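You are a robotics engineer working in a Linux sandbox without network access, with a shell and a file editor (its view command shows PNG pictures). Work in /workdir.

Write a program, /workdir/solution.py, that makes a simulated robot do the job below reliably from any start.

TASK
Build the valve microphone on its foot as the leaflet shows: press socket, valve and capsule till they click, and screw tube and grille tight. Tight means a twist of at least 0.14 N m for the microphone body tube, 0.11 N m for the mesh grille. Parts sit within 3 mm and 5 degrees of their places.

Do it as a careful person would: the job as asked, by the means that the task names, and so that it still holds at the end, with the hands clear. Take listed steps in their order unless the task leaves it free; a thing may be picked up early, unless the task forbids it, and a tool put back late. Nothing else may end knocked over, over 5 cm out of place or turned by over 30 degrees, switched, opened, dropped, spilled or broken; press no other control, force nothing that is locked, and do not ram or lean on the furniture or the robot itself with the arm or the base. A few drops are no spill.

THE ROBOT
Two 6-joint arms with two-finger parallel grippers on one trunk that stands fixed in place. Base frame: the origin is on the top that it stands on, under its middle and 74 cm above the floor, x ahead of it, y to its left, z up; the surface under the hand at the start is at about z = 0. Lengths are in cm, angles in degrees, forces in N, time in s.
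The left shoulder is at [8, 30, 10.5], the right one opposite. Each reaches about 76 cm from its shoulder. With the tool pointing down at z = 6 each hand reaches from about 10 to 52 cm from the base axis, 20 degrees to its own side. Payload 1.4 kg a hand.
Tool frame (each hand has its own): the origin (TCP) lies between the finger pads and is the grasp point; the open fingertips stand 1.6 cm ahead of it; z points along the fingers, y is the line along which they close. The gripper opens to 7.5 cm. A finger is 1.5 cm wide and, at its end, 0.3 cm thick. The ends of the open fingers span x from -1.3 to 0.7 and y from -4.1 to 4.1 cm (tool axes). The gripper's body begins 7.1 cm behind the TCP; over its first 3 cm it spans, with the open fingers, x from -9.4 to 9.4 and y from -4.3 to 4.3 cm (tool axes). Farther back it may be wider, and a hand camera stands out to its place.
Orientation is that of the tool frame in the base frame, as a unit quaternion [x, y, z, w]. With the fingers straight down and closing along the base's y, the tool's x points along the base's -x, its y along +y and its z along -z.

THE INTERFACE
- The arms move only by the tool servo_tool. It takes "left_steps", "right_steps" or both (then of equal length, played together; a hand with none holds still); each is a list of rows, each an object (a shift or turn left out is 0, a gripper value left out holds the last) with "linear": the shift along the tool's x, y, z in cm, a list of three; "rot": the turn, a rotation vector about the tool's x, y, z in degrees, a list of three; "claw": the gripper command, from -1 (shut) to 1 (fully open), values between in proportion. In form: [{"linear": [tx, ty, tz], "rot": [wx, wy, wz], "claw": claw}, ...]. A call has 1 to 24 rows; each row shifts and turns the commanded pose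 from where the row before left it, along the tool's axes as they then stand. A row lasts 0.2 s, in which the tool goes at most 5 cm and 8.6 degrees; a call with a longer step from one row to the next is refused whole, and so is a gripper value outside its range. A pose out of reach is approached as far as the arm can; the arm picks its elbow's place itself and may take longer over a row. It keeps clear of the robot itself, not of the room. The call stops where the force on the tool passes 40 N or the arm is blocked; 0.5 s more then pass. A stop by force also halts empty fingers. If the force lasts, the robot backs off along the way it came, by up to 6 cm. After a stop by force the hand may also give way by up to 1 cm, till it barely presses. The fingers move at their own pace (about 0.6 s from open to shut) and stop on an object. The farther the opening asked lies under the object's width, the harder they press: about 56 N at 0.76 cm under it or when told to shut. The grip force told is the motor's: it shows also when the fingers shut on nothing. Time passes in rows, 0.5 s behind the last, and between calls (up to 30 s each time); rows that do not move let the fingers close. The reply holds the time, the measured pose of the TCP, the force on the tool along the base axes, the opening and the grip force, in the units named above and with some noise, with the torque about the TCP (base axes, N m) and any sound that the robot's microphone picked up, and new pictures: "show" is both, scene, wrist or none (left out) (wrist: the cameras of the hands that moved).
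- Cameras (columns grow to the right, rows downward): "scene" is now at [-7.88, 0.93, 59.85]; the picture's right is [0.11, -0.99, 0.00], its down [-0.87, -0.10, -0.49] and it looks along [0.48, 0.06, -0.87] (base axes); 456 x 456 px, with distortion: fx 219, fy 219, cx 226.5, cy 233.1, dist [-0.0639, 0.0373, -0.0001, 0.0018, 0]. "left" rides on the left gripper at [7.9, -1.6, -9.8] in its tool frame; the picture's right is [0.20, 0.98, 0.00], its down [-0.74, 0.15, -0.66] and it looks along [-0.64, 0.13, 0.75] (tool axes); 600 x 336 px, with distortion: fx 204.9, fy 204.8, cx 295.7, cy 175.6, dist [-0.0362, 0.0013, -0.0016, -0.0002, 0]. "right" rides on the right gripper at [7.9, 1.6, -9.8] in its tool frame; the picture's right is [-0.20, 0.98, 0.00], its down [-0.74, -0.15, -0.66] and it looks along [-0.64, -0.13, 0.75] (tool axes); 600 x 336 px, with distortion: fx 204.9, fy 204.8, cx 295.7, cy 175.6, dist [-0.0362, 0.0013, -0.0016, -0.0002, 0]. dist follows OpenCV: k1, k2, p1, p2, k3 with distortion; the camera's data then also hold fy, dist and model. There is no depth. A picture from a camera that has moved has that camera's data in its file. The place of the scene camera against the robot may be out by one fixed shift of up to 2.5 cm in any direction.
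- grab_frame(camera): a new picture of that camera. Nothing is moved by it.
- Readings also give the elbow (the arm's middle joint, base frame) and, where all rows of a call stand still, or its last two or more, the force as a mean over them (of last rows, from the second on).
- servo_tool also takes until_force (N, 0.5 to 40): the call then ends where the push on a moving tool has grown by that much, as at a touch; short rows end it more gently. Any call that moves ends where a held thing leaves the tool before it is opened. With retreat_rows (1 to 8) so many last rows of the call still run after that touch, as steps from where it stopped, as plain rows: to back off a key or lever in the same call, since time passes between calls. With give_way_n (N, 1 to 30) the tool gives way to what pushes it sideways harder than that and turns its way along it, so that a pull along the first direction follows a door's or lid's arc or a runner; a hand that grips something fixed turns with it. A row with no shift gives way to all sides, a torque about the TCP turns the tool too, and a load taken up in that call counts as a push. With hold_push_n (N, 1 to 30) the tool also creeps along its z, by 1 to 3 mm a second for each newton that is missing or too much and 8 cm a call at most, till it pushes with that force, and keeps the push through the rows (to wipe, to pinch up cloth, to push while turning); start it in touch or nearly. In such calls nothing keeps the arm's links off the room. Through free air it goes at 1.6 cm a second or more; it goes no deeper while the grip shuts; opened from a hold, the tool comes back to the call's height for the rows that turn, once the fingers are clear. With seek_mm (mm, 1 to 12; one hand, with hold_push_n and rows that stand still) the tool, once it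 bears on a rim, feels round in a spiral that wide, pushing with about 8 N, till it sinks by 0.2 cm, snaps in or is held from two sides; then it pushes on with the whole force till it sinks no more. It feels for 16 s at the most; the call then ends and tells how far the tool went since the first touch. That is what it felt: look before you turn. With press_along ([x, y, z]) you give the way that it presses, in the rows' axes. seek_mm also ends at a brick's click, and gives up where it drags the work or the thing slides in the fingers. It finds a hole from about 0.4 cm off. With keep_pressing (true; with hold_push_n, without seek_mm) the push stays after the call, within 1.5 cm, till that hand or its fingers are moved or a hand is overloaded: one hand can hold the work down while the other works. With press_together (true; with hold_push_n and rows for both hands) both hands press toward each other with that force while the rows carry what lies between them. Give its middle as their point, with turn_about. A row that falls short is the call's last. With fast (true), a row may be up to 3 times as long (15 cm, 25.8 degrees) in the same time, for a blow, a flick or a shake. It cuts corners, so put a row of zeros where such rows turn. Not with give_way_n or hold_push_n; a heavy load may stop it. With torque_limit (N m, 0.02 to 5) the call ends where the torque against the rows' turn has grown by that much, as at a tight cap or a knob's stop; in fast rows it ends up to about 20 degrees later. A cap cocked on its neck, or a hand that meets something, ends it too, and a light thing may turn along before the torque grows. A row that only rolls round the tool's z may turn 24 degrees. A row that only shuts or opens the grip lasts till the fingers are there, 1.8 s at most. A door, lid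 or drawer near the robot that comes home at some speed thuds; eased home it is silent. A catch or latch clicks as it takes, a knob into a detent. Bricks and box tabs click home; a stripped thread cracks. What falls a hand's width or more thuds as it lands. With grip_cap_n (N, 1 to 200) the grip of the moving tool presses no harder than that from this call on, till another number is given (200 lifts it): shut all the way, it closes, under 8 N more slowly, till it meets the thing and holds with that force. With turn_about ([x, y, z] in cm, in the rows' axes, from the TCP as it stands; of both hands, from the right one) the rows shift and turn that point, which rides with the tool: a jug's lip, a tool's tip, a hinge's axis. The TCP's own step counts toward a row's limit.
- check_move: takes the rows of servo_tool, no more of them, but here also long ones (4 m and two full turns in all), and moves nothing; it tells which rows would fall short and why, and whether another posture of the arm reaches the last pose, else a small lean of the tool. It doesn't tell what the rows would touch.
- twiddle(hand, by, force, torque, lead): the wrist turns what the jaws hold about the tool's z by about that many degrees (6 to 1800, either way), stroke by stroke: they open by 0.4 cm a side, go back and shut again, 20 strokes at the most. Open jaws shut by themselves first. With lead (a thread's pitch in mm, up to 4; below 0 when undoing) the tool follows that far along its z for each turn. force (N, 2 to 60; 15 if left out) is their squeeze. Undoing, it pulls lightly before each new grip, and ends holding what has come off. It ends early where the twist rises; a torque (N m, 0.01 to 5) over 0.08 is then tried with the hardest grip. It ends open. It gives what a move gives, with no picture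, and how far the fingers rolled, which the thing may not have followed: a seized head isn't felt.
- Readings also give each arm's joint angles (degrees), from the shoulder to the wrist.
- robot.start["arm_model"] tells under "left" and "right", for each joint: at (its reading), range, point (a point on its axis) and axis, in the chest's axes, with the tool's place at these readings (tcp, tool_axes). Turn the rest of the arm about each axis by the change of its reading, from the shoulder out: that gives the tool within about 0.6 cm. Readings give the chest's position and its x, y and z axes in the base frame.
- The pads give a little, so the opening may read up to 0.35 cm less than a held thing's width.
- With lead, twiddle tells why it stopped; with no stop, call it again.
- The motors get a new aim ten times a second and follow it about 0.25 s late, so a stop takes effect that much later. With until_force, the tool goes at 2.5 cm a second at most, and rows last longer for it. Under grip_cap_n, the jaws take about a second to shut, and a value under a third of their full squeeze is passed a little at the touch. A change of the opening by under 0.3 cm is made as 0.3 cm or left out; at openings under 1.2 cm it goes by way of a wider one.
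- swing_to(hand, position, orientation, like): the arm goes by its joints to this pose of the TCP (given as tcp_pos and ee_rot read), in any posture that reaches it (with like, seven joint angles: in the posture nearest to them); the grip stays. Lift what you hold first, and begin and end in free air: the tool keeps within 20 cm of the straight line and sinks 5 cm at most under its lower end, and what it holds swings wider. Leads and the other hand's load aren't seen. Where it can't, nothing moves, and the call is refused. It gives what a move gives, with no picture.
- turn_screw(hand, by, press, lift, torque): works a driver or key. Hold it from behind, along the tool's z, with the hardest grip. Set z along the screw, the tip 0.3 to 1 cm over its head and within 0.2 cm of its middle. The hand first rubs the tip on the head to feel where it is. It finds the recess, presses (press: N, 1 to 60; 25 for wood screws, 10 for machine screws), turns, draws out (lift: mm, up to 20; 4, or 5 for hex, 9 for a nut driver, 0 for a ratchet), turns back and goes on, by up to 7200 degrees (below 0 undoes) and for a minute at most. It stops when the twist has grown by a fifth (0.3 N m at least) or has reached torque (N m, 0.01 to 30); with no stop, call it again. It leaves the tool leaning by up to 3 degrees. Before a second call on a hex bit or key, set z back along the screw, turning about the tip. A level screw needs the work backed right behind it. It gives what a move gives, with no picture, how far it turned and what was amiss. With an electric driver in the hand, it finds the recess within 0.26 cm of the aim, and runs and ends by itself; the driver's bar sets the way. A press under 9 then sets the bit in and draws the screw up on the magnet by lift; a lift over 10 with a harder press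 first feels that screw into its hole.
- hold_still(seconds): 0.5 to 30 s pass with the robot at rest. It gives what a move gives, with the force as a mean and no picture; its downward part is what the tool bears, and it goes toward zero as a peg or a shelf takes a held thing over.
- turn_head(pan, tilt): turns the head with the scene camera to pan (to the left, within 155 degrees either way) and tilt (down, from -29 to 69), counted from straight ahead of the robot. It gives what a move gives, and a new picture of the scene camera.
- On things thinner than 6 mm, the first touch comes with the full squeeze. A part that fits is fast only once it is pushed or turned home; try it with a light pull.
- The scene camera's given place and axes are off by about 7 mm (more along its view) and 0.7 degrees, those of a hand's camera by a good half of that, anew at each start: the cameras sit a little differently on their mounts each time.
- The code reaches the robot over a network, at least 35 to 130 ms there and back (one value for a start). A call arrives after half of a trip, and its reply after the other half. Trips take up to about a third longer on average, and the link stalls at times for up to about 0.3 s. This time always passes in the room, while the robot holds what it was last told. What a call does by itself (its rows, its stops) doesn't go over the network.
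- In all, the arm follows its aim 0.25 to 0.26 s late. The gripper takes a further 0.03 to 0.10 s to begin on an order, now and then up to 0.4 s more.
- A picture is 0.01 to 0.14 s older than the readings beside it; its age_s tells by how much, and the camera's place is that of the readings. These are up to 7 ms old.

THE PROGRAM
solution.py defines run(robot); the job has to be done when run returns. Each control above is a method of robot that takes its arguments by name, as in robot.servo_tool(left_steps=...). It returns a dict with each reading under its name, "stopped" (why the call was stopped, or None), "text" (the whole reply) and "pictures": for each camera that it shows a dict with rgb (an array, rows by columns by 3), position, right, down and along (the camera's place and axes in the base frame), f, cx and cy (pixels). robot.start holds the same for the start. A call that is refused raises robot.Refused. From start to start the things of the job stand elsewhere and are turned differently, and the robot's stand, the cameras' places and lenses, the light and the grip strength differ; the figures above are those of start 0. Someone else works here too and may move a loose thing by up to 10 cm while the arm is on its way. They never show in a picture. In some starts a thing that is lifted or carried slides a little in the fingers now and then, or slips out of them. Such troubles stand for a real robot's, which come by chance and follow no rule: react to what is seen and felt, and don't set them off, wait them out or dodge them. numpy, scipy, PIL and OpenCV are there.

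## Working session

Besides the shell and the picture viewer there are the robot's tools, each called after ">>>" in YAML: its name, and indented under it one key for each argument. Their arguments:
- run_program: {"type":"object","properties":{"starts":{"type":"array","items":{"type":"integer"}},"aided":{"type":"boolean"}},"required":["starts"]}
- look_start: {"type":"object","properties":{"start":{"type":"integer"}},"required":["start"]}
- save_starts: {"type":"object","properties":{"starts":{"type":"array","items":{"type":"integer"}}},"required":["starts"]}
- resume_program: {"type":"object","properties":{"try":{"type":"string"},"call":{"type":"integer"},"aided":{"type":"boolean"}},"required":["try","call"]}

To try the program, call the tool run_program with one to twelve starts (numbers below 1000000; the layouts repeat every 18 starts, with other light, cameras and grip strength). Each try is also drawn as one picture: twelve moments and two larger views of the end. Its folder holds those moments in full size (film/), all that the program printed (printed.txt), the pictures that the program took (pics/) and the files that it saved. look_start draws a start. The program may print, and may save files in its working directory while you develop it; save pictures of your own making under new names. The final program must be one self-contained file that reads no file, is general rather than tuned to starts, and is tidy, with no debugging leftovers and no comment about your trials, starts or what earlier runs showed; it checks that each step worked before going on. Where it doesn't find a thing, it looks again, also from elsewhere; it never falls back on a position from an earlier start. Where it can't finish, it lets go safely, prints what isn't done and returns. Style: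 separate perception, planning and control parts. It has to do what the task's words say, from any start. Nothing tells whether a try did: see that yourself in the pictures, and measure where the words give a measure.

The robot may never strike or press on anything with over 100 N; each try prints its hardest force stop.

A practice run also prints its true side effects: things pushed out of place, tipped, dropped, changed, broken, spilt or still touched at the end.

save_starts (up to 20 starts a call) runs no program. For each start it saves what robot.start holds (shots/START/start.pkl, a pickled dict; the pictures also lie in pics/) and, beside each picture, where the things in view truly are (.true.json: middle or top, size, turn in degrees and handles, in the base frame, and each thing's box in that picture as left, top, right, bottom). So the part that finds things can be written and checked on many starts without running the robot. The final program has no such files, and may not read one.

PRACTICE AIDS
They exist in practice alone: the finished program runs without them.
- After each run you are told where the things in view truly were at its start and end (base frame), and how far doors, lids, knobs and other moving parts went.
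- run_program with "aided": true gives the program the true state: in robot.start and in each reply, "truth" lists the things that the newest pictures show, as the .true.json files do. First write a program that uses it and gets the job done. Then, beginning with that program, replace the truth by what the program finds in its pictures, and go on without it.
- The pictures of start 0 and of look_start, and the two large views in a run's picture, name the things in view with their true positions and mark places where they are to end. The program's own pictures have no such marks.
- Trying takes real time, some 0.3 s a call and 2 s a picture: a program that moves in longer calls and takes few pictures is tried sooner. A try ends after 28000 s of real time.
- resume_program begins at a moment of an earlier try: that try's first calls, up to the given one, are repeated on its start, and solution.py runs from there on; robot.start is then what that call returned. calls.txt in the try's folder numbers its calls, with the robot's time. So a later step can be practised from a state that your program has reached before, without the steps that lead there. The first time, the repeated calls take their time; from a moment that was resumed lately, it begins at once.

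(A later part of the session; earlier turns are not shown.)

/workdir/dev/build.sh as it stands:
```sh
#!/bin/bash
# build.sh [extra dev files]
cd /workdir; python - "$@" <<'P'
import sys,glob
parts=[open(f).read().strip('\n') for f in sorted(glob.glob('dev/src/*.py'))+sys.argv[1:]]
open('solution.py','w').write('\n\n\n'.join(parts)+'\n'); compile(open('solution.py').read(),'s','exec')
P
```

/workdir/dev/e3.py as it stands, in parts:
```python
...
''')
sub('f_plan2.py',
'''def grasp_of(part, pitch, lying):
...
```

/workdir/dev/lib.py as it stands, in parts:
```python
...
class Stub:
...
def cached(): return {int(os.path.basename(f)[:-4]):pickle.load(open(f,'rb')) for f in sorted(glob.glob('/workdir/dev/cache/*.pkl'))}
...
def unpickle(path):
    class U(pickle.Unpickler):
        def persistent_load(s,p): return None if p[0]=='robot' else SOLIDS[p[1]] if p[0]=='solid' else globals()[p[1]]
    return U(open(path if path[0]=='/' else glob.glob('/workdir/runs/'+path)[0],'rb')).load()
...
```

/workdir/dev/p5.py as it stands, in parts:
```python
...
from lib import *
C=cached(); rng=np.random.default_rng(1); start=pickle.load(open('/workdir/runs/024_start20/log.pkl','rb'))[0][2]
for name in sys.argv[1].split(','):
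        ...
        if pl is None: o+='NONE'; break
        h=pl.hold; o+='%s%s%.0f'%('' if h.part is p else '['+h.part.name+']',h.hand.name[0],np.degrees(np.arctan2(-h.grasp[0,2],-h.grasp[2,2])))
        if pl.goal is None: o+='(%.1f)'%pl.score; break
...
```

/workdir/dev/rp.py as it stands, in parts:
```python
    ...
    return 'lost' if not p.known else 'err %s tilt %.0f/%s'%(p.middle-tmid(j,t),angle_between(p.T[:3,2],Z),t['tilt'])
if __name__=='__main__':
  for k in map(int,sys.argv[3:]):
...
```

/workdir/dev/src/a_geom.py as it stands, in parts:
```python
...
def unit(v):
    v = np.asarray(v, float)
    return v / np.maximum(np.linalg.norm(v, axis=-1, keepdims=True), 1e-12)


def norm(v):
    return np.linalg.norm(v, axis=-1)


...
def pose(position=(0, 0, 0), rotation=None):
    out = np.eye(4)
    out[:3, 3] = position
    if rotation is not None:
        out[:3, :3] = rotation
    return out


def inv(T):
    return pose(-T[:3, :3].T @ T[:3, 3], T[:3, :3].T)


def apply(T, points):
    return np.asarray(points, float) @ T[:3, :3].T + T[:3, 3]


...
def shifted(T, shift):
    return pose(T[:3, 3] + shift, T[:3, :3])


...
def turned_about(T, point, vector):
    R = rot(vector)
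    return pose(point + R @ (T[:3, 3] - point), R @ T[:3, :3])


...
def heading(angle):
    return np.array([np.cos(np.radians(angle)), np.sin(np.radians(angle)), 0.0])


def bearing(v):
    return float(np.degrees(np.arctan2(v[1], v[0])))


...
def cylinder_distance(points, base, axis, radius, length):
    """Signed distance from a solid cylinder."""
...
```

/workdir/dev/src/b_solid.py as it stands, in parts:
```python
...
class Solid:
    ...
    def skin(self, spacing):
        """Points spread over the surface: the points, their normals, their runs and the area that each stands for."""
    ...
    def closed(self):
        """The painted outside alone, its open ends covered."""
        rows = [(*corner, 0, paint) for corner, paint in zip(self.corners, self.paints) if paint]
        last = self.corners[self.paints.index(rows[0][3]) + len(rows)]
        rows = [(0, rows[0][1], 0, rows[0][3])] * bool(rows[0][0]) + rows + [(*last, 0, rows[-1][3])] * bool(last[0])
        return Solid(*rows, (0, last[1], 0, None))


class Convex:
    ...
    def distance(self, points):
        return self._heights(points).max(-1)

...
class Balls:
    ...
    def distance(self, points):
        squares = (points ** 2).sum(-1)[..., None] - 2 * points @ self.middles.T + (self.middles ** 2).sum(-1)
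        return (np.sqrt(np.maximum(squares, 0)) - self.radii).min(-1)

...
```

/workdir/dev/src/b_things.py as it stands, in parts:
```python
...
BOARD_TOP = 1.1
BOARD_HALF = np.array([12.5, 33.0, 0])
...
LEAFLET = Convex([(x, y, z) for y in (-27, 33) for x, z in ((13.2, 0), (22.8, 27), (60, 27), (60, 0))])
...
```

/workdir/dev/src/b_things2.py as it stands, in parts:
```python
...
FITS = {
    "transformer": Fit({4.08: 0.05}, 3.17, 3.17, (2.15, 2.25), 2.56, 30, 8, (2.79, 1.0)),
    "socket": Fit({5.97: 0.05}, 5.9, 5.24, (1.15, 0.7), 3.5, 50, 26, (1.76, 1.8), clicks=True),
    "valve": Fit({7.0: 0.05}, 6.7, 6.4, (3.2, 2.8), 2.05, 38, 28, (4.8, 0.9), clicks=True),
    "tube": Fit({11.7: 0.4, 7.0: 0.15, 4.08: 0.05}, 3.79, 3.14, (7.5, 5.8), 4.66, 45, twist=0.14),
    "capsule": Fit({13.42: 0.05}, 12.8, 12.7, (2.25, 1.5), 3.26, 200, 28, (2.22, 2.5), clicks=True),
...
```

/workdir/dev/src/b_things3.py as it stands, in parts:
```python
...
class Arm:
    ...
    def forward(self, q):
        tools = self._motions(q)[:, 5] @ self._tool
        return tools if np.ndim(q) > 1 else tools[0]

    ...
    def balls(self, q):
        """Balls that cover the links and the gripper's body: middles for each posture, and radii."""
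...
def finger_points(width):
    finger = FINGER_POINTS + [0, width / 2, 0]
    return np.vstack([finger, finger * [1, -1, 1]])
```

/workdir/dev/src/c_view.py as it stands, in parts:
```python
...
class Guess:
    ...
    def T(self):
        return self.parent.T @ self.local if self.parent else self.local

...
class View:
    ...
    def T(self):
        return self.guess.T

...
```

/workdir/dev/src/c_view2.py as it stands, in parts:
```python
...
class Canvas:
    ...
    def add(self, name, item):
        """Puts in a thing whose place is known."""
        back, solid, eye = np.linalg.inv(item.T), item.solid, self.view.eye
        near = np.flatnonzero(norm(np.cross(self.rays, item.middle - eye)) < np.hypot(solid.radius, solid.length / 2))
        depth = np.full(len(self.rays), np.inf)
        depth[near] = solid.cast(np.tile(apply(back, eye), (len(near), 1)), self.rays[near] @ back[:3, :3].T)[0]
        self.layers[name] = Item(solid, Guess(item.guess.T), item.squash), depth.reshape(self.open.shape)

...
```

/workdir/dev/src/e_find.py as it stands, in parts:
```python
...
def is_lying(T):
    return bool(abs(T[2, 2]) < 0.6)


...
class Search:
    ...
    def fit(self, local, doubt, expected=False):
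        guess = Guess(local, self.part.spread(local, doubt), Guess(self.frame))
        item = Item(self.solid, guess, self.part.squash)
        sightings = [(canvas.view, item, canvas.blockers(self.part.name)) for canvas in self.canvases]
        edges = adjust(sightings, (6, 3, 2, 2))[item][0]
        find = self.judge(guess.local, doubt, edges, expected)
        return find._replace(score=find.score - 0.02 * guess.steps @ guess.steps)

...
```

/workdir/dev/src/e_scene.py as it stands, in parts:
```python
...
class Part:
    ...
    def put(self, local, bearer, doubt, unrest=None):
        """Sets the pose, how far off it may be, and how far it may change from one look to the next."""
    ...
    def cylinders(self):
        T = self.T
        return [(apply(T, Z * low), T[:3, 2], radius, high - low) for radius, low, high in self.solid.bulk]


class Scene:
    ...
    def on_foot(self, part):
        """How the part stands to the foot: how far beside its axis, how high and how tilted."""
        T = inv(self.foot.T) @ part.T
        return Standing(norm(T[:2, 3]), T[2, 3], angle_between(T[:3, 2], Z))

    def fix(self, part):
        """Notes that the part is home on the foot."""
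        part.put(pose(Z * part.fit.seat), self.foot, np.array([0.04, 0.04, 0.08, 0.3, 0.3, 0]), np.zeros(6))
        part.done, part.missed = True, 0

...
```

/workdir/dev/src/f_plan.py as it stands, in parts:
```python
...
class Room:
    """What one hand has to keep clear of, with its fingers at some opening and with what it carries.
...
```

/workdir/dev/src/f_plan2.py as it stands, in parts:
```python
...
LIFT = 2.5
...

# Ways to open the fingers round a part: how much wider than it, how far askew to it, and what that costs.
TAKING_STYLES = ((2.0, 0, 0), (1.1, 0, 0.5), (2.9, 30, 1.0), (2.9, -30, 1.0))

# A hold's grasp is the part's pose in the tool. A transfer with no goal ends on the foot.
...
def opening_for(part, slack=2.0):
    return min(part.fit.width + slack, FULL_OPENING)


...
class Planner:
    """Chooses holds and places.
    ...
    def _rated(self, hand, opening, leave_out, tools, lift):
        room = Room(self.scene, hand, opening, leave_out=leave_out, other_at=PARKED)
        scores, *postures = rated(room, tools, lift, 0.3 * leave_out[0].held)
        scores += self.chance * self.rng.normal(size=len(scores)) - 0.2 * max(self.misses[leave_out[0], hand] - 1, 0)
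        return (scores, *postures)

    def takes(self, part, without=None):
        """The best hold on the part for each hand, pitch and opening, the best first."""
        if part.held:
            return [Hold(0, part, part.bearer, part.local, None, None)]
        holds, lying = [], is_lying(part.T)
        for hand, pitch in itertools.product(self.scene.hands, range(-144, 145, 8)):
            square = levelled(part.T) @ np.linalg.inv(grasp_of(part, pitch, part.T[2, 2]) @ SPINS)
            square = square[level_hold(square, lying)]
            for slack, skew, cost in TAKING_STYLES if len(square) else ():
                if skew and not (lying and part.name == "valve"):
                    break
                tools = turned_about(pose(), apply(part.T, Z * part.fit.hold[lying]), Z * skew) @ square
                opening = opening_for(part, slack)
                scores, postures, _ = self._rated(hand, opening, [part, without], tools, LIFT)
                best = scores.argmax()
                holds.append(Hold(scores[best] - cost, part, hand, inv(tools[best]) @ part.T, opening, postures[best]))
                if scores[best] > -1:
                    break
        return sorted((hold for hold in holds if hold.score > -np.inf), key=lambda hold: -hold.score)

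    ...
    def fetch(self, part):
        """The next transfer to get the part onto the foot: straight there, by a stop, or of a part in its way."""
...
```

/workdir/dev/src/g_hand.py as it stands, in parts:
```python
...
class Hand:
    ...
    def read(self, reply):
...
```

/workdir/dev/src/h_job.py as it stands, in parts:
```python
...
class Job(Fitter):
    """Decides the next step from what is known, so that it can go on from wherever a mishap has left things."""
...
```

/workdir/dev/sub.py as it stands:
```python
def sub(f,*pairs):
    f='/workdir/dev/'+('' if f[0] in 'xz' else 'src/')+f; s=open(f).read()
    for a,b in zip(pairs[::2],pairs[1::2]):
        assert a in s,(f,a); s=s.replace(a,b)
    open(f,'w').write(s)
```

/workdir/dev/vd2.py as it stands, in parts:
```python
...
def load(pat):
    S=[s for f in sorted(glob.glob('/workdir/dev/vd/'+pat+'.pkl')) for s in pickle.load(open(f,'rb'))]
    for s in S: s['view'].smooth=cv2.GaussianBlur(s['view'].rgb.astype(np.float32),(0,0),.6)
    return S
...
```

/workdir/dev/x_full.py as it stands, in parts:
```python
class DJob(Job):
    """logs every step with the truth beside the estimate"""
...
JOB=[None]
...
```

```bash
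cd /workdir/dev; sed -n 1,14p ../runs/043_start1015/steps.txt | cut -c1-220; grep -n "CHANGED\|TROUBLE" ../runs/043_start1015/steps.txt | head -5 | cut -c1-260; tail -4 ../runs/043_start1015/steps.txt | cut -c1-200; tail -3 ../runs/043_start1015/ck.txt; cat lib.py; python - <<'P'
import pickle
log=pickle.load(open('/workdir/runs/043_start1015/log.pkl','rb')); last=None
for i,l in enumerate(log):
    for t in l[2].get('truth',[]):
        if 'tube' in t['name'] and t['centre']!=last: last=t['centre']; print(i,l[2]['time'],{k:v for k,v in t.items() if k not in('box',)})
print([t for t in log[0][2]['truth'] if 'leaflet' in t['name']])
P
```

```text
   0    0.0 > survey 
  29   92.1 < survey  cpu 21
  29   92.1 
      foot err [ 0.03 -0.01 -0.03] tilt 0/0 
      transformer err [0.04 0.03 0.01] tilt 0/0 
      socket err [0.03 0.03 0.  ] tilt 0/0 
      valve err [ 0.01 -0.06 -0.05] tilt 90/90 
      tube err [-0.07  0.03  0.11] tilt 90/90 
      capsule err [ 0.02 -0.01  0.01] tilt 0/0 
      grille err [ 0.01 -0.01 -0.01] tilt 0/0 
      foam err [ 0.04 -0.   -0.05] tilt 15/14
  29   92.1 > take transformer
  29   92.1 > close_in transformer left score -0.4 pitch 16 open 4.5600000000000005
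  32  116.8   look 0 l foo .72/.41|tub .82/.50|gri .57/.58|soc .95/.60|tra .77/.57|val .95/.34 tra err [ 0.04 -0.02  0.01] tilt 0/0 1s
28:  65  170.1   look 6 lr foo .79/.51|tub .12/.17|gri .50/.55|soc .82/.48|tra* .61/.65|val .89/.28 tra err [0.06 0.05 0.08] tilt 1/1 2s CHANGED tube [ 1.31 -0.56 -0.07] err [ 0.09 -0.04  0.02] tilt 90/90
29:  65  170.1 TROUBLE transformer the tube is not where it was
123: 218  445.7 TROUBLE tube no hand can take it to its place
127: 222  462.7 TROUBLE tube no hand can take it to its place
131: 227  482.7 TROUBLE tube no hand can take it to its place
 338  900.4 > inspect tube
 342  914.4   look 69 r foo .80/.59|tub .76/.64 tub err [ 0.01 -0.11 -0.09] tilt 90/90 0s
 342  914.4 < inspect  err [ 0.01 -0.11 -0.09] tilt 90/90 on foot [17.22  2.15 90.08] cpu 1
 342  914.4 TROUBLE tube no hand can take it to its place
tube 332
tube 336
tube 338
import pickle,glob,sys,json,time,os
D='/workdir/dev/src/'
for f in sorted(glob.glob(D+'*.py')):
    if os.path.basename(f)<os.environ.get('UPTO','z'): exec(compile(open(f).read(),f,'exec'))
np.set_printoptions(precision=2,suppress=True,linewidth=200)
def grid(ims,cols):
    H=max(i.shape[0] for i in ims);W=max(i.shape[1] for i in ims); M=np.zeros(((len(ims)+cols-1)//cols*H,cols*W,3),np.uint8)
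    for k,i in enumerate(ims): M[k//cols*H:k//cols*H+i.shape[0],k%cols*W:k%cols*W+i.shape[1]]=i
    return M
def crop(v,c,r,pts=(),n=300,label='',gamma=.75):
    u=v.project(np.array(c,float)); r=r*v.focal[0]/max(v.depth(np.array(c,float)),3); k=n/2/r; M=np.array([[k,0,n/2-k*u[0]],[0,k,n/2-k*u[1]]])
    im=cv2.warpAffine((255*(v.rgb[...,::-1]/255.)**gamma).astype(np.uint8),M,(n,n),flags=cv2.INTER_CUBIC)
    for P,col in zip(pts,[(0,255,0),(0,0,255),(255,255,0),(255,0,255)]*5):
        for w in v.project(P)@M[:,:2].T+M[:,2]:
            if np.abs(w).max()<1e4: cv2.circle(im,(int(round(w[0])),int(round(w[1]))),1,col,-1)
    im=im[::-1,::-1].copy() if v.size[0]==600 else im
    cv2.putText(im,label,(2,12),0,.42,(0,255,255),1); return im
def cam_pose(p): return pose(p['position'],nearest_rotation(np.column_stack([p['right'],p['down'],p['along']])))
def read_pose(o,h): return pose(o[h+'_tcp_pos'],Rotation.from_quat(o[h+'_ee_rot']).as_matrix())
NAMES={'microphone foot':'foot','output transformer':'transformer','valve socket':'socket','glass valve':'valve','microphone body tube':'tube','microphone capsule':'capsule','mesh grille':'grille','foam pop shield':'foam'}
exec(open('/workdir/dev/seed.py').read())
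class Stub:
    Refused=Exception
    def __init__(s,start): s.start=start
def load_survey(d):
    log=pickle.load(open(d+'/log.pkl','rb')); j=Job(Stub(log[0][2])); H={h.name:h for h in j.hands}; shots=[]
    for n,p,st in pickle.load(open(d+'/shots.pkl','rb')):
        s=Shot(H.get(n),p,j.hands); s.stances={H[k]:v for k,v in st.items()}; shots.append(s)
    j.scene.find_board([s for s in shots if s.hand is None][0]); j.scene.calibrate(shots)
    return j,shots,log
def cached(): return {int(os.path.basename(f)[:-4]):pickle.load(open(f,'rb')) for f in sorted(glob.glob('/workdir/dev/cache/*.pkl'))}
class DJob(Job): pass
def unpickle(path):
    class U(pickle.Unpickler):
        def persistent_load(s,p): return None if p[0]=='robot' else SOLIDS[p[1]] if p[0]=='solid' else globals()[p[1]]
    return U(open(path if path[0]=='/' else glob.glob('/workdir/runs/'+path)[0],'rb')).load()
def rec(run,k):
    j,s,c,t=unpickle(f'{run}/rec/{k:03d}.pkl'); s=s if isinstance(s,list) else [s]
    for x in s: x.picture['rgb']=cv2.imdecode(x.picture['rgb'],1)
    return j,s,c,t
0 0.0 {'name': 'microphone body tube', 'centre': [40.6, -7.5, 3.5], 'size': [4.7, 4.7, 10.3], 'yaw': 53.0, 'tilt': 90, 'foot_top_z': [1.1, 5.8]}
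63 167.8 {'name': 'microphone body tube', 'centre': [41.7, -8.0, 3.4], 'size': [4.7, 4.7, 10.3], 'yaw': -25.0, 'tilt': 90, 'foot_top_z': [0.2, 6.6]}
64 169.3 {'name': 'microphone body tube', 'centre': [41.8, -8.1, 3.4], 'size': [4.7, 4.7, 10.3], 'yaw': -24.0, 'tilt': 90, 'foot_top_z': [0.1, 6.7]}
95 221.6 {'name': 'microphone body tube', 'centre': [41.9, -8.1, 3.4], 'size': [4.7, 4.7, 10.3], 'yaw': -24.0, 'tilt': 90, 'foot_top_z': [0.1, 6.7]}
[{'name': 'microphone leaflet', 'centre': [54.5, 4.1, 13.3], 'size': [42.0, 19.3, 26.5], 'yaw': -90.0, 'tilt': 0, 'foot_top_z': [0.0, 26.5]}]
```

```bash
cd /workdir/dev; sed -n 15,32p ../runs/043_start1015/steps.txt | cut -c1-200; python - <<'P'
from lib import *
log=pickle.load(open('/workdir/runs/043_start1015/log.pkl','rb'))
j=unpickle('043_start1015/ck_29.pkl'); tube=j.scene.parts['tube']; print(tube.T[:3,3],tube.T[:3,2])
for i in range(44,66):
    n,k,o=log[i]; s=''
    for h in j.hands:
        q=np.array(o[h.name+'_joint angles'])[h.arm.real]; m,r=h.arm.balls(q); f=apply(h.arm.forward(q),finger_points(o[h.name+'_width']))
        s+=' %s ball %.1f fing %.1f'%(h.name[0],min((cylinder_distance(m[0],*c)-r).min() for c in tube.cylinders()),min(cylinder_distance(f,*c).min() for c in tube.cylinders()))
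    print(i,o['time'],[(a,len(b)) for a,b in k.items() if 'steps' in a],k.get('show',''),s,[t['centre'] for t in o.get('truth',[]) if 'tube' in t['name']],[l for l in o['text'].split('\n') if l.startswith('heard')])
P
```

```text
  34  119.2   look 1 l foo .73/.42|tub .88/.51|gri .61/.58|soc .93/.60|tra .75/.57|val .96/.39 tra err [ 0.04 -0.02  0.01] tilt 0/0 0s
  36  122.0   look 2 l foo .76/.41|tub .89/.51|gri .62/.51|soc .89/.62|tra .70/.59|val .97/.42 tra err [ 0.04 -0.01  0.01] tilt 1/0 0s
  40  126.5   look 3 l foo .85/.41|tub .87/.51|gri .50/.59|soc .87/.63|tra .68/.60|val .91/.41 tra err [ 0.05 -0.01  0.01] tilt 1/0 0s
  40  126.5 < close_in  err [ 0.05 -0.01  0.01] tilt 1/0 on foot [13.64 -0.05  0.88] cpu 2
  43  131.8   look 4 l foo .74/.40|tub .87/.54|gri .58/.51|soc .90/.61|tra* .65/.63 tra err [-0.   -0.05 -0.  ] tilt 1/1 0s
  43  131.8 < take  err [-0.   -0.05 -0.  ] tilt 1/1 on foot [13.66  2.22  1.  ] cpu 2
  43  131.8 > carry transformer
  45  137.1 < carry  err [0.11 0.03 0.21] tilt 0/1 on foot [0.21 5.69 0.31] cpu 0
  45  137.1 > insert transformer
  45  137.1 > watch transformer
  47  144.3 < watch  err [ 0.13 -0.02  0.24] tilt 0/1 on foot [0.23 5.73 0.38] cpu 0
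  47  144.3 > line_up transformer
  48  145.1   look 5 lr foo .78/.51|tub .89/.59|gri .49/.54|soc .77/.53|tra* .53/.62|val .85/.29 tra err [ 0.06 -0.01  0.06] tilt 1/1 1s
  65  170.1   look 6 lr foo .79/.51|tub .12/.17|gri .50/.55|soc .82/.48|tra* .61/.65|val .89/.28 tra err [0.06 0.05 0.08] tilt 1/1 2s CHANGED tube [ 1.31 -0.56 -0.07] err [ 0.09 -0.04  0.02] tilt 90/9
  65  170.1 TROUBLE transformer the tube is not where it was
  65  170.1 > insert transformer
  65  170.1 > watch transformer
  65  170.1 < watch  err [0.06 0.05 0.08] tilt 1/1 on foot [0.25 4.25 0.9 ] cpu 0
[ 40.73 -11.95   3.62] [ 0.42  0.91 -0.  ]
44 134.7 [('left_steps', 7)]   l ball 17.8 fing 14.9 r ball 36.4 fing 34.7 [[40.6, -7.5, 3.5]] []
45 137.1 [('left_steps', 9)]   l ball 13.2 fing 7.9 r ball 36.4 fing 34.7 [[40.6, -7.5, 3.5]] []
46 142.9 [('right_steps', 24)]   l ball 13.2 fing 7.9 r ball 19.1 fing 11.7 [[40.6, -7.5, 3.5]] []
47 144.3 [('right_steps', 4)]   l ball 13.2 fing 7.9 r ball 16.8 fing 10.5 [[40.6, -7.5, 3.5]] []
48 145.1 [('left_steps', 1), ('right_steps', 1)] wrist  l ball 13.1 fing 7.9 r ball 16.8 fing 10.5 [[40.6, -7.5, 3.5]] []
49 147.2 [('left_steps', 3)]   l ball 12.0 fing 7.4 r ball 16.8 fing 10.5 [[40.6, -7.5, 3.5]] []
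50 148.2 [('left_steps', 2)]   l ball 12.0 fing 7.4 r ball 16.8 fing 10.5 [[40.6, -7.5, 3.5]] []
51 149.2 [('left_steps', 2)]   l ball 12.0 fing 7.4 r ball 16.8 fing 10.5 [[40.6, -7.5, 3.5]] []
52 150.2 [('left_steps', 2)]   l ball 12.4 fing 7.3 r ball 16.8 fing 10.5 [[40.6, -7.5, 3.5]] []
53 151.8 [('left_steps', 5)]   l ball 11.9 fing 7.3 r ball 16.8 fing 10.5 [[40.6, -7.5, 3.5]] []
54 153.4 [('left_steps', 5)]   l ball 11.9 fing 7.4 r ball 16.8 fing 10.5 [[40.6, -7.5, 3.5]] []
55 155.0 [('left_steps', 5)]   l ball 12.0 fing 7.4 r ball 16.7 fing 10.4 [[40.6, -7.5, 3.5]] []
56 156.6 [('left_steps', 5)]   l ball 12.1 fing 7.3 r ball 16.7 fing 10.4 [[40.6, -7.5, 3.5]] []
57 158.2 [('left_steps', 5)]   l ball 12.0 fing 7.4 r ball 16.7 fing 10.3 [[40.6, -7.5, 3.5]] []
58 159.8 [('left_steps', 5)]   l ball 12.0 fing 7.4 r ball 16.7 fing 10.4 [[40.6, -7.5, 3.5]] []
59 161.4 [('left_steps', 5)]   l ball 12.0 fing 7.4 r ball 16.7 fing 10.4 [[40.6, -7.5, 3.5]] []
60 162.9 [('left_steps', 5)]   l ball 12.0 fing 7.4 r ball 16.7 fing 10.4 [[40.6, -7.5, 3.5]] []
61 164.6 [('left_steps', 5)]   l ball 12.0 fing 7.4 r ball 16.7 fing 10.4 [[40.6, -7.5, 3.5]] []
62 166.2 [('left_steps', 5)]   l ball 11.8 fing 7.5 r ball 16.7 fing 10.4 [[40.6, -7.5, 3.5]] []
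63 167.8 [('left_steps', 5)]   l ball 12.0 fing 7.3 r ball 16.7 fing 10.3 [[41.7, -8.0, 3.4]] []
64 169.3 [('left_steps', 5)]   l ball 12.1 fing 7.3 r ball 16.7 fing 10.3 [[41.8, -8.1, 3.4]] []
65 170.1 [('left_steps', 1), ('right_steps', 1)] wrist  l ball 12.1 fing 7.3 r ball 16.7 fing 10.3 [[41.8, -8.1, 3.4]] []
```

```bash
cd /workdir/dev; export OMP_NUM_THREADS=1; python - <<'P'
from lib import *
j=unpickle('043_start1015/ck_218.pkl') if glob.glob('/workdir/runs/043_start1015/ck_218.pkl') else unpickle('043_start1015/ck_222.pkl')
sc=j.scene; tube=sc.parts['tube']; B=inv(sc.board); print('tube on board',apply(B,tube.T[:3,3]),(B@tube.T)[:3,2],apply(B,tube.middle))
print('takes',len(j.planner.takes(tube)))
for hold in (1.5,2.5,3.5,4.5,5.8,7.5):
    tube.fit=tube.fit._replace(hold=(7.5,hold)); hs=j.planner.takes(tube)
    print(hold,[(h.hand.name[0],round(h.score,1),h.opening,int(np.degrees(np.arctan2(-h.grasp[0,2],-h.grasp[2,2])))) for h in hs[:4]])
P
python - <<'P'
import pickle,glob,numpy as np
N={'output transformer','valve socket','glass valve','microphone body tube','microphone capsule','mesh grille','foam pop shield','microphone foot','microphone leaflet','microphone kit board'}
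for run in sorted(glob.glob('/workdir/runs/03[2489]_*')):
    try: log=pickle.load(open(run+'/log.pkl','rb'))
    except Exception: continue
    last={}; seen=set(); b=[t for l in log for t in l[2].get('truth',[]) if 'board' in t['name']][0]
    for i,l in enumerate(log):
        for t in l[2].get('truth',[]):
            n=t['name']
            if n not in N: continue
            c=np.array(t['centre'])
            if n in last and n not in seen and np.linalg.norm(c-last[n][0])>0.6:
                seen.add(n); d=min(np.linalg.norm(np.array(l[2][h+'_tcp_pos'])-last[n][0]) for h in('left','right'))
                if d>4.5: print(run[-12:],i,n.split()[-1],'from',(last[n][0]-b['centre']*np.array([1,1,0])).round(1),'by',(c-last[n][0]).round(1),'tilt',last[n][1],t['tilt'],'tcp %.0f'%d)
            if n not in seen: last[n]=(c,t['tilt'])
P
```

```text
tube on board [  8.93 -20.83   3.43] [ 0.43  0.9  -0.01] [ 11.13 -16.18   3.37]
takes 0
1.5 [('r', np.float64(-0.4), 6.66, 128), ('r', np.float64(-0.4), 6.66, 119), ('r', np.float64(-0.4), 6.66, 136), ('r', np.float64(-0.6), 6.66, 112)]
2.5 [('r', np.float64(-0.6), 6.66, 119), ('r', np.float64(-0.6), 6.66, 136), ('r', np.float64(-0.6), 6.66, 128), ('r', np.float64(-0.6), 6.66, 112)]
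3.5 [('r', np.float64(-1.0), 6.66, 128), ('r', np.float64(-1.1), 5.76, 112), ('r', np.float64(-1.1), 5.76, 119), ('r', np.float64(-1.1), 5.76, 136)]
4.5 [('r', np.float64(-1.8), 5.76, 128)]
5.8 []
7.5 []
/032_start54 36 tube from [ -3.9 -21.4   3.4] by [0.  0.8 0.1] tilt 90 90 tcp 42
/032_start54 873 shield from [-14.9 -19.2   3.3] by [0.4 0.8 0.1] tilt 13 14 tcp 8
/032_start58 108 socket from [-4.2 19.4  2. ] by [ 5.4 -3.7  0. ] tilt 0 0 tcp 5
/032_start58 130 tube from [ 7.8 14.6  3.5] by [ 0.2 -0.7 -0.1] tilt 90 90 tcp 7
/032_start58 181 valve from [  2.3 -12.    2.2] by [0.  0.  1.9] tilt 90 91 tcp 5
/032_start58 661 capsule from [-14.4  11.4   1.1] by [-0.3  0.   2.5] tilt 0 0 tcp 5
/032_start58 741 grille from [ -6.4 -30.4   3.5] by [ 0.5 -0.5  0. ] tilt 0 0 tcp 5
/032_start59 119 tube from [  5.5 -12.9   6.3] by [-0.1 -0.2  2.3] tilt 0 1 tcp 6
/032_start59 551 capsule from [-14.1 -10.8   1.4] by [0.1 0.3 2.3] tilt 15 15 tcp 5
/032_start59 883 shield from [-13.6   9.4   3.5] by [-0.3 -0.4  1.9] tilt 18 20 tcp 5
/032_start61 33 tube from [  9.8 -15.4   3.5] by [ 0.8 -0.4  0. ] tilt 90 90 tcp 27
/032_start61 512 capsule from [-15.3  -9.7   1.1] by [-0.1  0.1  2.4] tilt 0 1 tcp 5
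/032_start65 40 tube from [  4.7 -15.3   3.5] by [-0.1  1.1  0. ] tilt 90 90 tcp 36
/032_start65 547 capsule from [-14.   -3.6   1.5] by [ 0.  -0.1  2.4] tilt 22 22 tcp 5
/032_start65 934 shield from [-15.2 -24.4   3.3] by [-0.1  0.5  2. ] tilt 12 12 tcp 5
/032_start66 38 tube from [  3.5 -16.2   3.5] by [-0.9  0.   0. ] tilt 90 90 tcp 35
/032_start66 881 shield from [ -4.7 -24.1   3.9] by [-1.8  4.8  0.5] tilt 0 0 tcp 7
/032_start69 35 tube from [  7.6 -13.3   3.5] by [-0.7  0.   0. ] tilt 90 90 tcp 29
/032_start69 932 shield from [-10.7 -21.3   3.9] by [0.2 0.8 5.4] tilt 0 2 tcp 7
/034_start73 98 tube from [ 8.1 -9.7  3.5] by [-1.  -0.1  0. ] tilt 90 90 tcp 8
/034_start73 517 capsule from [-11.2   3.    2.2] by [-0.2 -0.1  2.2] tilt 0 0 tcp 5
/034_start75 69 tube from [  1.4 -14.3   3.5] by [-0.1  1.1  0. ] tilt 90 90 tcp 15
/034_start78 30 transformer from [10.  18.   2.5] by [-2.6  9.5  0. ] tilt 0 0 tcp 5
/034_start78 50 tube from [ -2.8 -11.3   3.5] by [ 0.5 -1.   0. ] tilt 90 90 tcp 40
/034_start78 273 foot from [0.  0.  3.2] by [-0.8  0.4  0. ] tilt 0 0 tcp 25
/034_start78 543 capsule from [-10.5   9.2   2.2] by [0.  0.  2.4] tilt 0 0 tcp 6
/034_start81 54 tube from [  1.7 -12.5   3.5] by [-1.1 -0.1  0. ] tilt 90 90 tcp 15
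/034_start81 575 capsule from [-11.1 -13.5   2.2] by [-0.1  0.1  2.3] tilt 0 0 tcp 5
/034_start82 132 valve from [ 1.  18.2  2.1] by [0.  0.1 2.5] tilt 90 90 tcp 5
/034_start82 178 tube from [  5.5 -13.    6.3] by [-0.3 -0.4  1.6] tilt 0 2 tcp 5
/034_start85 37 tube from [  8.4 -19.6   3.5] by [-0.5  0.7  0. ] tilt 90 90 tcp 37
/034_start86 54 tube from [  9.3 -21.4   3.5] by [-0.9  0.6  0. ] tilt 90 90 tcp 27
/034_start86 497 capsule from [ -9.5 -10.7   2.2] by [-0.1  0.   2.2] tilt 0 0 tcp 5
/034_start86 817 shield from [-15.6 -19.4   3.2] by [0.  0.  1.8] tilt 9 9 tcp 5
/034_start88 35 tube from [  0.9 -15.8   3.5] by [0.6 0.  0. ] tilt 90 90 tcp 32
/034_start88 485 capsule from [-14.9   2.6   1.1] by [0.  0.  2.5] tilt 0 0 tcp 5
/034_start89 37 tube from [  0.8 -13.    3.4] by [ 0.6 -0.7  0.1] tilt 90 90 tcp 35
/034_start89 467 capsule from [-10.8  -9.8   2.2] by [-0.1  0.1  2.2] tilt 0 1 tcp 5
038_start201 30 transformer from [ 9.9 -4.4  2.5] by [-5.  -2.4  0. ] tilt 0 0 tcp 6
038_start201 45 tube from [  1.4 -14.3   3.5] by [-0.1  1.1  0. ] tilt 90 90 tcp 9
038_start202 621 capsule from [-14.3  11.6   1.4] by [-0.1 -0.2  1.9] tilt 1 0 tcp 5
038_start202 721 grille from [ -6.5 -30.4   3.5] by [ 0.  -0.3  3.3] tilt 0 1 tcp 6
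038_start202 1004 shield from [-13.5 -20.7   3.6] by [0.  0.1 1.8] tilt 22 21 tcp 6
038_start203 112 tube from [  5.5 -13.    6.3] by [-0.1 -0.1  2.3] tilt 0 1 tcp 6
038_start203 526 capsule from [-14.  -10.8   1.1] by [0.  0.1 2.5] tilt 2 2 tcp 6
038_start203 890 shield from [-13.8   9.4   3.5] by [ 0.  -0.2  1.7] tilt 18 18 tcp 5
038_start204 62 tube from [ -2.8 -11.3   3.5] by [ 0.5 -1.   0. ] tilt 90 90 tcp 13
038_start204 542 capsule from [-10.5   9.2   2.2] by [-0.1 -0.2  2.1] tilt 0 1 tcp 5
038_start205 34 tube from [  9.8 -15.4   3.5] by [ 0.8 -0.4  0. ] tilt 90 90 tcp 27
038_start205 596 capsule from [-15.3  -9.7   1.1] by [0.  0.  2.4] tilt 0 0 tcp 5
038_start207 37 tube from [  1.7 -12.5   3.5] by [1.1 0.2 0. ] tilt 90 90 tcp 30
038_start207 602 capsule from [-11.  -13.5   2.2] by [-0.1  0.   2.2] tilt 0 0 tcp 5
038_start207 646 grille from [  5.1 -26.7   3.5] by [-0.1  0.1  2.4] tilt 0 0 tcp 5
038_start207 910 shield from [-15.4 -23.2   2.8] by [0.  0.1 1.8] tilt 0 1 tcp 5
038_start208 231 tube from [  5.5 -13.    6.3] by [-0.2 -0.2  1.7] tilt 0 2 tcp 6
038_start209 35 tube from [  4.7 -15.1   3.4] by [-0.1  1.   0.1] tilt 90 90 tcp 36
038_start209 512 capsule from [-14.   -3.6   1.5] by [0.  0.1 2.5] tilt 22 22 tcp 5
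038_start210 34 tube from [  3.5 -16.2   3.5] by [-0.8  0.   0. ] tilt 90 90 tcp 34
038_start210 495 capsule from [-14.    1.7   1.1] by [0.  0.  2.4] tilt 2 2 tcp 5
038_start214 41 tube from [  1.1 -15.8   3.4] by [0.9 0.  0.1] tilt 90 90 tcp 32
038_start214 489 capsule from [-14.9   2.6   1.1] by [0.  0.  2.6] tilt 0 0 tcp 5
038_start214 535 grille from [  3.  -31.7   3.5] by [0.  0.2 2.7] tilt 0 0 tcp 5
038_start214 816 shield from [ -9.5 -22.8   3.9] by [0.  0.2 1.8] tilt 0 0 tcp 5
039_start211 33 tube from [  8.4 -19.6   3.5] by [-0.7  0.9  0. ] tilt 90 90 tcp 37
039_start211 457 shield from [-10.4 -23.7   3.9] by [6.4 3.5 0. ] tilt 0 0 tcp 12
039_start211 479 capsule from [-14.5 -12.6   1.1] by [0.  0.  2.2] tilt 0 1 tcp 5
039_start212 44 transformer from [ 9.4 -1.2  2.5] by [ 0.2 -0.1  2.9] tilt 0 0 tcp 5
039_start212 58 tube from [  9.3 -21.4   3.5] by [-0.9  0.6  0. ] tilt 90 90 tcp 21
039_start212 485 capsule from [ -9.5 -10.7   2.2] by [ 0.  -0.2  2.2] tilt 0 0 tcp 5
039_start212 531 grille from [ -1.5 -31.4   3.9] by [0.  0.  2.8] tilt 1 1 tcp 5
039_start212 818 shield from [-15.6 -19.4   3.2] by [0.  0.  2.1] tilt 10 10 tcp 5
039_start213 31 transformer from [10.3 15.   2.5] by [-1.1  5.1  0. ] tilt 0 0 tcp 5
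039_start213 42 tube from [  7.6 -13.3   3.5] by [-1.  0.  0.] tilt 90 90 tcp 34
039_start215 27 transformer from [ 9.1 20.7  2.5] by [-6.4  5.2  0. ] tilt 0 0 tcp 5
039_start215 37 tube from [  0.8 -12.9   3.5] by [ 0.6 -0.9  0. ] tilt 90 90 tcp 39
039_start215 517 capsule from [-11.   -9.8   2.2] by [-0.1  0.3  2.1] tilt 0 1 tcp 5
039_start215 637 grille from [  2.1 -22.5   3.5] by [-0.1  0.   2.7] tilt 0 0 tcp 5
039_start216 60 tube from [ -3.8 -21.7   3.5] by [ 0.1 -1.1  0. ] tilt 90 90 tcp 16
039_start217 539 capsule from [-11.2   3.    2.2] by [-0.1  0.   2.3] tilt 0 0 tcp 5
039_start218 35 tube from [7.3 1.  3.5] by [ 0.6 -0.8  0. ] tilt 90 90 tcp 14
039_start219 33 tube from [  1.4 -14.3   3.5] by [-0.1  0.8  0. ] tilt 90 90 tcp 14
039_start220 165 valve from [  2.5 -11.9   2.1] by [-0.1  0.1  1.8] tilt 90 90 tcp 5
039_start220 635 capsule from [-14.3  11.8   1.1] by [0.1 0.2 2.2] tilt 0 1 tcp 5
039_start220 994 shield from [-13.4 -20.8   3.7] by [-0.1  0.2  2. ] tilt 21 21 tcp 6
039_start221 112 tube from [  5.5 -13.    6.3] by [-0.3 -0.1  1.8] tilt 0 1 tcp 5
039_start221 206 capsule from [-14.1 -10.7   1.4] by [-0.7 -0.1 -0.3] tilt 15 0 tcp 22
039_start221 855 shield from [-13.9   9.4   3.5] by [ 0.  -0.1  1.7] tilt 18 17 tcp 5
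039_start222 42 tube from [ -2.7 -11.5   3.4] by [ 0.4 -0.8  0.1] tilt 90 90 tcp 32
039_start222 632 capsule from [-10.4   9.3   2.3] by [0.1 0.1 2.2] tilt 0 0 tcp 5
039_start223 575 capsule from [-15.3  -9.7   1.1] by [ 0.1 -0.1  2.5] tilt 0 0 tcp 5
```

```bash
cd /workdir/dev; export OMP_NUM_THREADS=1; python - <<'P'
from sub import sub
sub('f_plan2.py','''# Ways to open the fingers round a part: how much wider than it, how far askew to it, and what that costs.
TAKING_STYLES = ((2.0, 0, 0), (1.1, 0, 0.5), (2.9, 30, 1.0), (2.9, -30, 1.0))
''','''# Ways to open the fingers round a part: how much wider than it, how far askew to it, how far along it from its usual
# hold, and what that costs. The long parts can be taken in some more ways when they lie.
TAKING_STYLES = ((2.0, 0, 0, 0), (1.1, 0, 0, 0.5))
LYING_STYLES = {"valve": ((2.9, 30, 0, 1.0), (2.9, -30, 0, 1.0)),
                "tube": ((2.0, 0, -2.3, 0.9), (2.0, 0, 1.7, 0.9), (1.5, 0, -3.8, 1.5), (1.5, 0, 2.8, 1.5))}
''','''        holds, lying = [], is_lying(part.T)
''','''        holds, lying = [], is_lying(part.T)
        styles = TAKING_STYLES + LYING_STYLES.get(part.name, ()) * lying
''','''            for slack, skew, cost in TAKING_STYLES if len(square) else ():
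                if skew and not (lying and part.name == "valve"):
                    break
                tools = turned_about(pose(), apply(part.T, Z * part.fit.hold[lying]), Z * skew) @ square
''','''            for slack, skew, shift, cost in styles if len(square) else ():
                change = turned_about(pose(shift * part.T[:3, 2]), apply(part.T, Z * part.fit.hold[lying]), Z * skew)
                tools = change @ square
''','''                opening = opening_for(part, slack)
                scores, postures, _ = self._rated(hand, opening, [part, without], tools, LIFT)
''','''                opening = opening_for(part, slack)
                scores, postures, _ = self._rated(hand, opening, [part, without], tools, LIFT)
''')
P
cat > p6.py <<'P'
# planner on rolled / displaced parts: p6.py mode part[,part] count [seed]
from lib import *
C=cached(); mode=sys.argv[1]; rng=np.random.default_rng(int(sys.argv[4]) if len(sys.argv)>4 else 1); start=pickle.load(open('/workdir/runs/024_start20/log.pkl','rb'))[0][2]
def chain(j,p):
    o=''
    for step in range(5):
        pl=j.planner.fetch(p)
        if pl is None: return o+'NONE'
        h=pl.hold; o+='%s%s%.0f'%('' if h.part is p else '['+h.part.name+']',h.hand.name[0],np.degrees(np.arctan2(-h.grasp[0,2],-h.grasp[2,2])))
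        at=(Z*.9-h.grasp[:3,3])@h.grasp[:3,2]
        if h.part.name=='tube' and is_lying(h.part.T) and abs(at-5.8)>1.2: o+='@%.0f'%at
        if pl.goal is None: return o+'(%.1f)'%pl.score
        o+='>' if is_lying(pl.goal) else '^'; h.part.local=pl.goal
    return o+'LOOP'
def setup(n,name):
    c=C[n]; j=Job(Stub(start)); sc=j.scene; sc.board,sc.origin=c['board'],c['origin']
    for k,T in c['poses'].items(): sc.parts[k].put(T,None,np.zeros(6))
    for k in FITS:
        if k==name: break
        sc.fix(sc.parts[k])
    return j,sc,sc.parts[name]
def free(sc,p,T,gap):
    pts,_,_,_=p.solid.closed().skin(0.6); pts=apply(T,pts); ob=apply(inv(sc.board),pts)
    cyl=Room(sc,sc.hands[0],0,leave_out=[p]).cylinders
    return min(cylinder_distance(pts,*c).min() for c in cyl)>gap and LEAFLET.distance(ob).min()>-0.6 and (np.abs(apply(inv(sc.board),apply(T,Z*p.solid.length/2)))[:2]<BOARD_HALF[:2]-0.5).all()
if __name__=='__main__':
  for name in sys.argv[2].split(','):
    bad=tot=0; t0=time.time(); out=[]
    for n in sorted(C):
        for k in range(int(sys.argv[3])):
            j,sc,p=setup(n,name); T0=p.T
            if mode=='roll':
                if not is_lying(T0): continue
                T=shifted(T0,unit(np.cross(T0[:3,2],Z))*[1.5,-1.5,2.5,-2.5][k]*(1 if name=='tube' else .7))
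                if not free(sc,p,T,0): continue
            else:
                for _ in range(200):
                    T=shifted(T0,heading(rng.uniform(0,360))*rng.uniform(3,10))
                    if not is_lying(T0): T=pose(T[:3,3]*[1,1,0]+Z*BOARD_TOP)
                    if free(sc,p,T,0.5) and (np.abs(apply(inv(sc.board),apply(T,Z*p.solid.length/2)))[:2]<BOARD_HALF[:2]-p.solid.radius).all(): break
                else: continue
            p.local=T; m=apply(inv(sc.board),p.middle); o=chain(j,p); tot+=1
            if 'NONE' in o or 'LOOP' in o or float(o.split('(')[1][:-1])<-3.5: bad+='NONE' in o or 'LOOP' in o; print('  ',name,n,n%18,k,m[:2],'yaw %.0f'%bearing(T[:3,2]),o,flush=True)
            elif '@' in o or '[' in o: out.append(o)
    print(name,mode,'bad',bad,'of',tot,'%.0fs'%(time.time()-t0),' '.join(out),flush=True)
P
(timeout 560 python p6.py roll tube 4 > /tmp/r1 2>&1 &) ; timeout 560 python p6.py roll valve 4; cat /tmp/r1
```

```text
valve roll bad 0 of 65 225s [tube]r-48^l80>l56(-1.5) [tube]l56^l128>r48(-1.3) [tube]l56^l128>r48(-1.3)
   tube 1 1 3 [10.94 -9.66] yaw -88 NONE
tube roll bad 1 of 56 186s r-56@8^l32(-0.8) r-56@3^l32(-0.8)
```

```bash
cd /workdir/dev; export OMP_NUM_THREADS=1; (timeout 1500 python p6.py move tube,transformer,capsule,foam 6 > /tmp/r1 2>&1 &) ; timeout 1500 python p6.py move valve,socket,grille 6 > /tmp/r2 2>&1; while pgrep -f p6.py >/dev/null; do sleep 3; done; cat /tmp/r1 /tmp/r2
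```

```text
Still running in the background as job /tmp/bash_jobs.1000/3962a71f8115 (pid 12634).
```

```bash
cat /tmp/bash_jobs.1000/3962a71f8115/stdout
```

```text
tube move bad 0 of 108 389s l-48@7^l32(-0.8) l-56@8^r32(-0.8)
transformer move bad 0 of 108 91s 
   capsule 33 15 0 [ -7.98 -12.57] yaw 176 NONE
   capsule 33 15 1 [-7.31 -8.62] yaw 176 NONE
   capsule 33 15 2 [-10.8   -5.71] yaw 176 NONE
   capsule 33 15 3 [-10.21  -7.55] yaw 176 NONE
   capsule 33 15 4 [ -8.37 -13.76] yaw 176 NONE
   capsule 33 15 5 [-8.03 -9.69] yaw 176 NONE
capsule move bad 6 of 108 89s 
foam move bad 0 of 108 85s 
valve move bad 0 of 108 497s 
socket move bad 0 of 108 95s 
grille move bad 0 of 108 84s 
```

```bash
cd /workdir/dev; export OMP_NUM_THREADS=1; python - <<'P'
import sys; sys.argv=['x','move','capsule','1']
exec(open('p6.py').read().split("if __name__")[0])
j,sc,p=setup(33,'capsule'); print('as it lies',apply(inv(sc.board),p.middle),p.T[:3,2],chain(j,p))
for xy in ((-7.98,-12.57),(-7.31,-8.62),(-10.8,-5.71),(-10.21,-7.55)):
    j,sc,p=setup(33,'capsule'); m=apply(sc.board,[*xy,BOARD_TOP+p.solid.radius]); p.local=shifted(p.T,m-p.middle); print(xy,chain(j,p))
j=unpickle('043_start1015/ck_222.pkl'); print('1015:',chain(j,j.scene.parts['tube']))
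P
```

```text
as it lies [-15.23 -11.66   1.73] [-1.    0.08  0.02] r-112>r56(-2.0)
(-7.98, -12.57) r72(-2.4)
(-7.31, -8.62) r72(-2.4)
(-10.8, -5.71) r-64>r56(-2.1)
(-10.21, -7.55) l-80>r56(-2.0)
1015: r120@2>l56(-1.2)
```

```bash
cd /workdir; cat > dev/x_offc.py <<'P'
# force off-centre holds at the first take of a lying tube; stop once the tube is on
_takes=Planner.takes; _FIRST=[True]
def _t(s,part,without=None):
    global TAKING_STYLES,LYING_STYLES
    keep=TAKING_STYLES,LYING_STYLES
    if part.name=='tube' and _FIRST[0] and is_lying(part.T):
        k=int(abs(s.scene.foot.T[0,3]*7)+abs(s.scene.foot.T[1,3]*3))%4; near=apply(inv(s.scene.board),part.middle)[0]>10.7
        if not near: TAKING_STYLES,LYING_STYLES=(),{'tube':(LYING_STYLES['tube'][k],)}
    try: return _takes(s,part,without)
    finally: TAKING_STYLES,LYING_STYLES=keep
Planner.takes=_t
_take=DJob.take
def _tk(s,hold):
    if hold.part.name=='tube': print('tube take at %.1f'%((Z*.9-hold.grasp[:3,3])@hold.grasp[:3,2]),hold.hand.name,'pitch %.0f'%np.degrees(np.arctan2(-hold.grasp[0,2],-hold.grasp[2,2])))
    _take(s,hold); _FIRST[0]&=hold.part.name!='tube'
DJob.take=_tk
class _End(BaseException): pass
def _screw(s,p): raise _End
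DJob.screw=_screw
_main=dev_main
def dev_main(r):
    try: _main(r)
    except _End: print('tube on',np.array(JOB[0].scene.on_foot(JOB[0].scene.parts['tube'])))
P
dev/build.sh dev/zdev.py dev/x_full.py dev/x_offc.py
```

```text
(no output)
```

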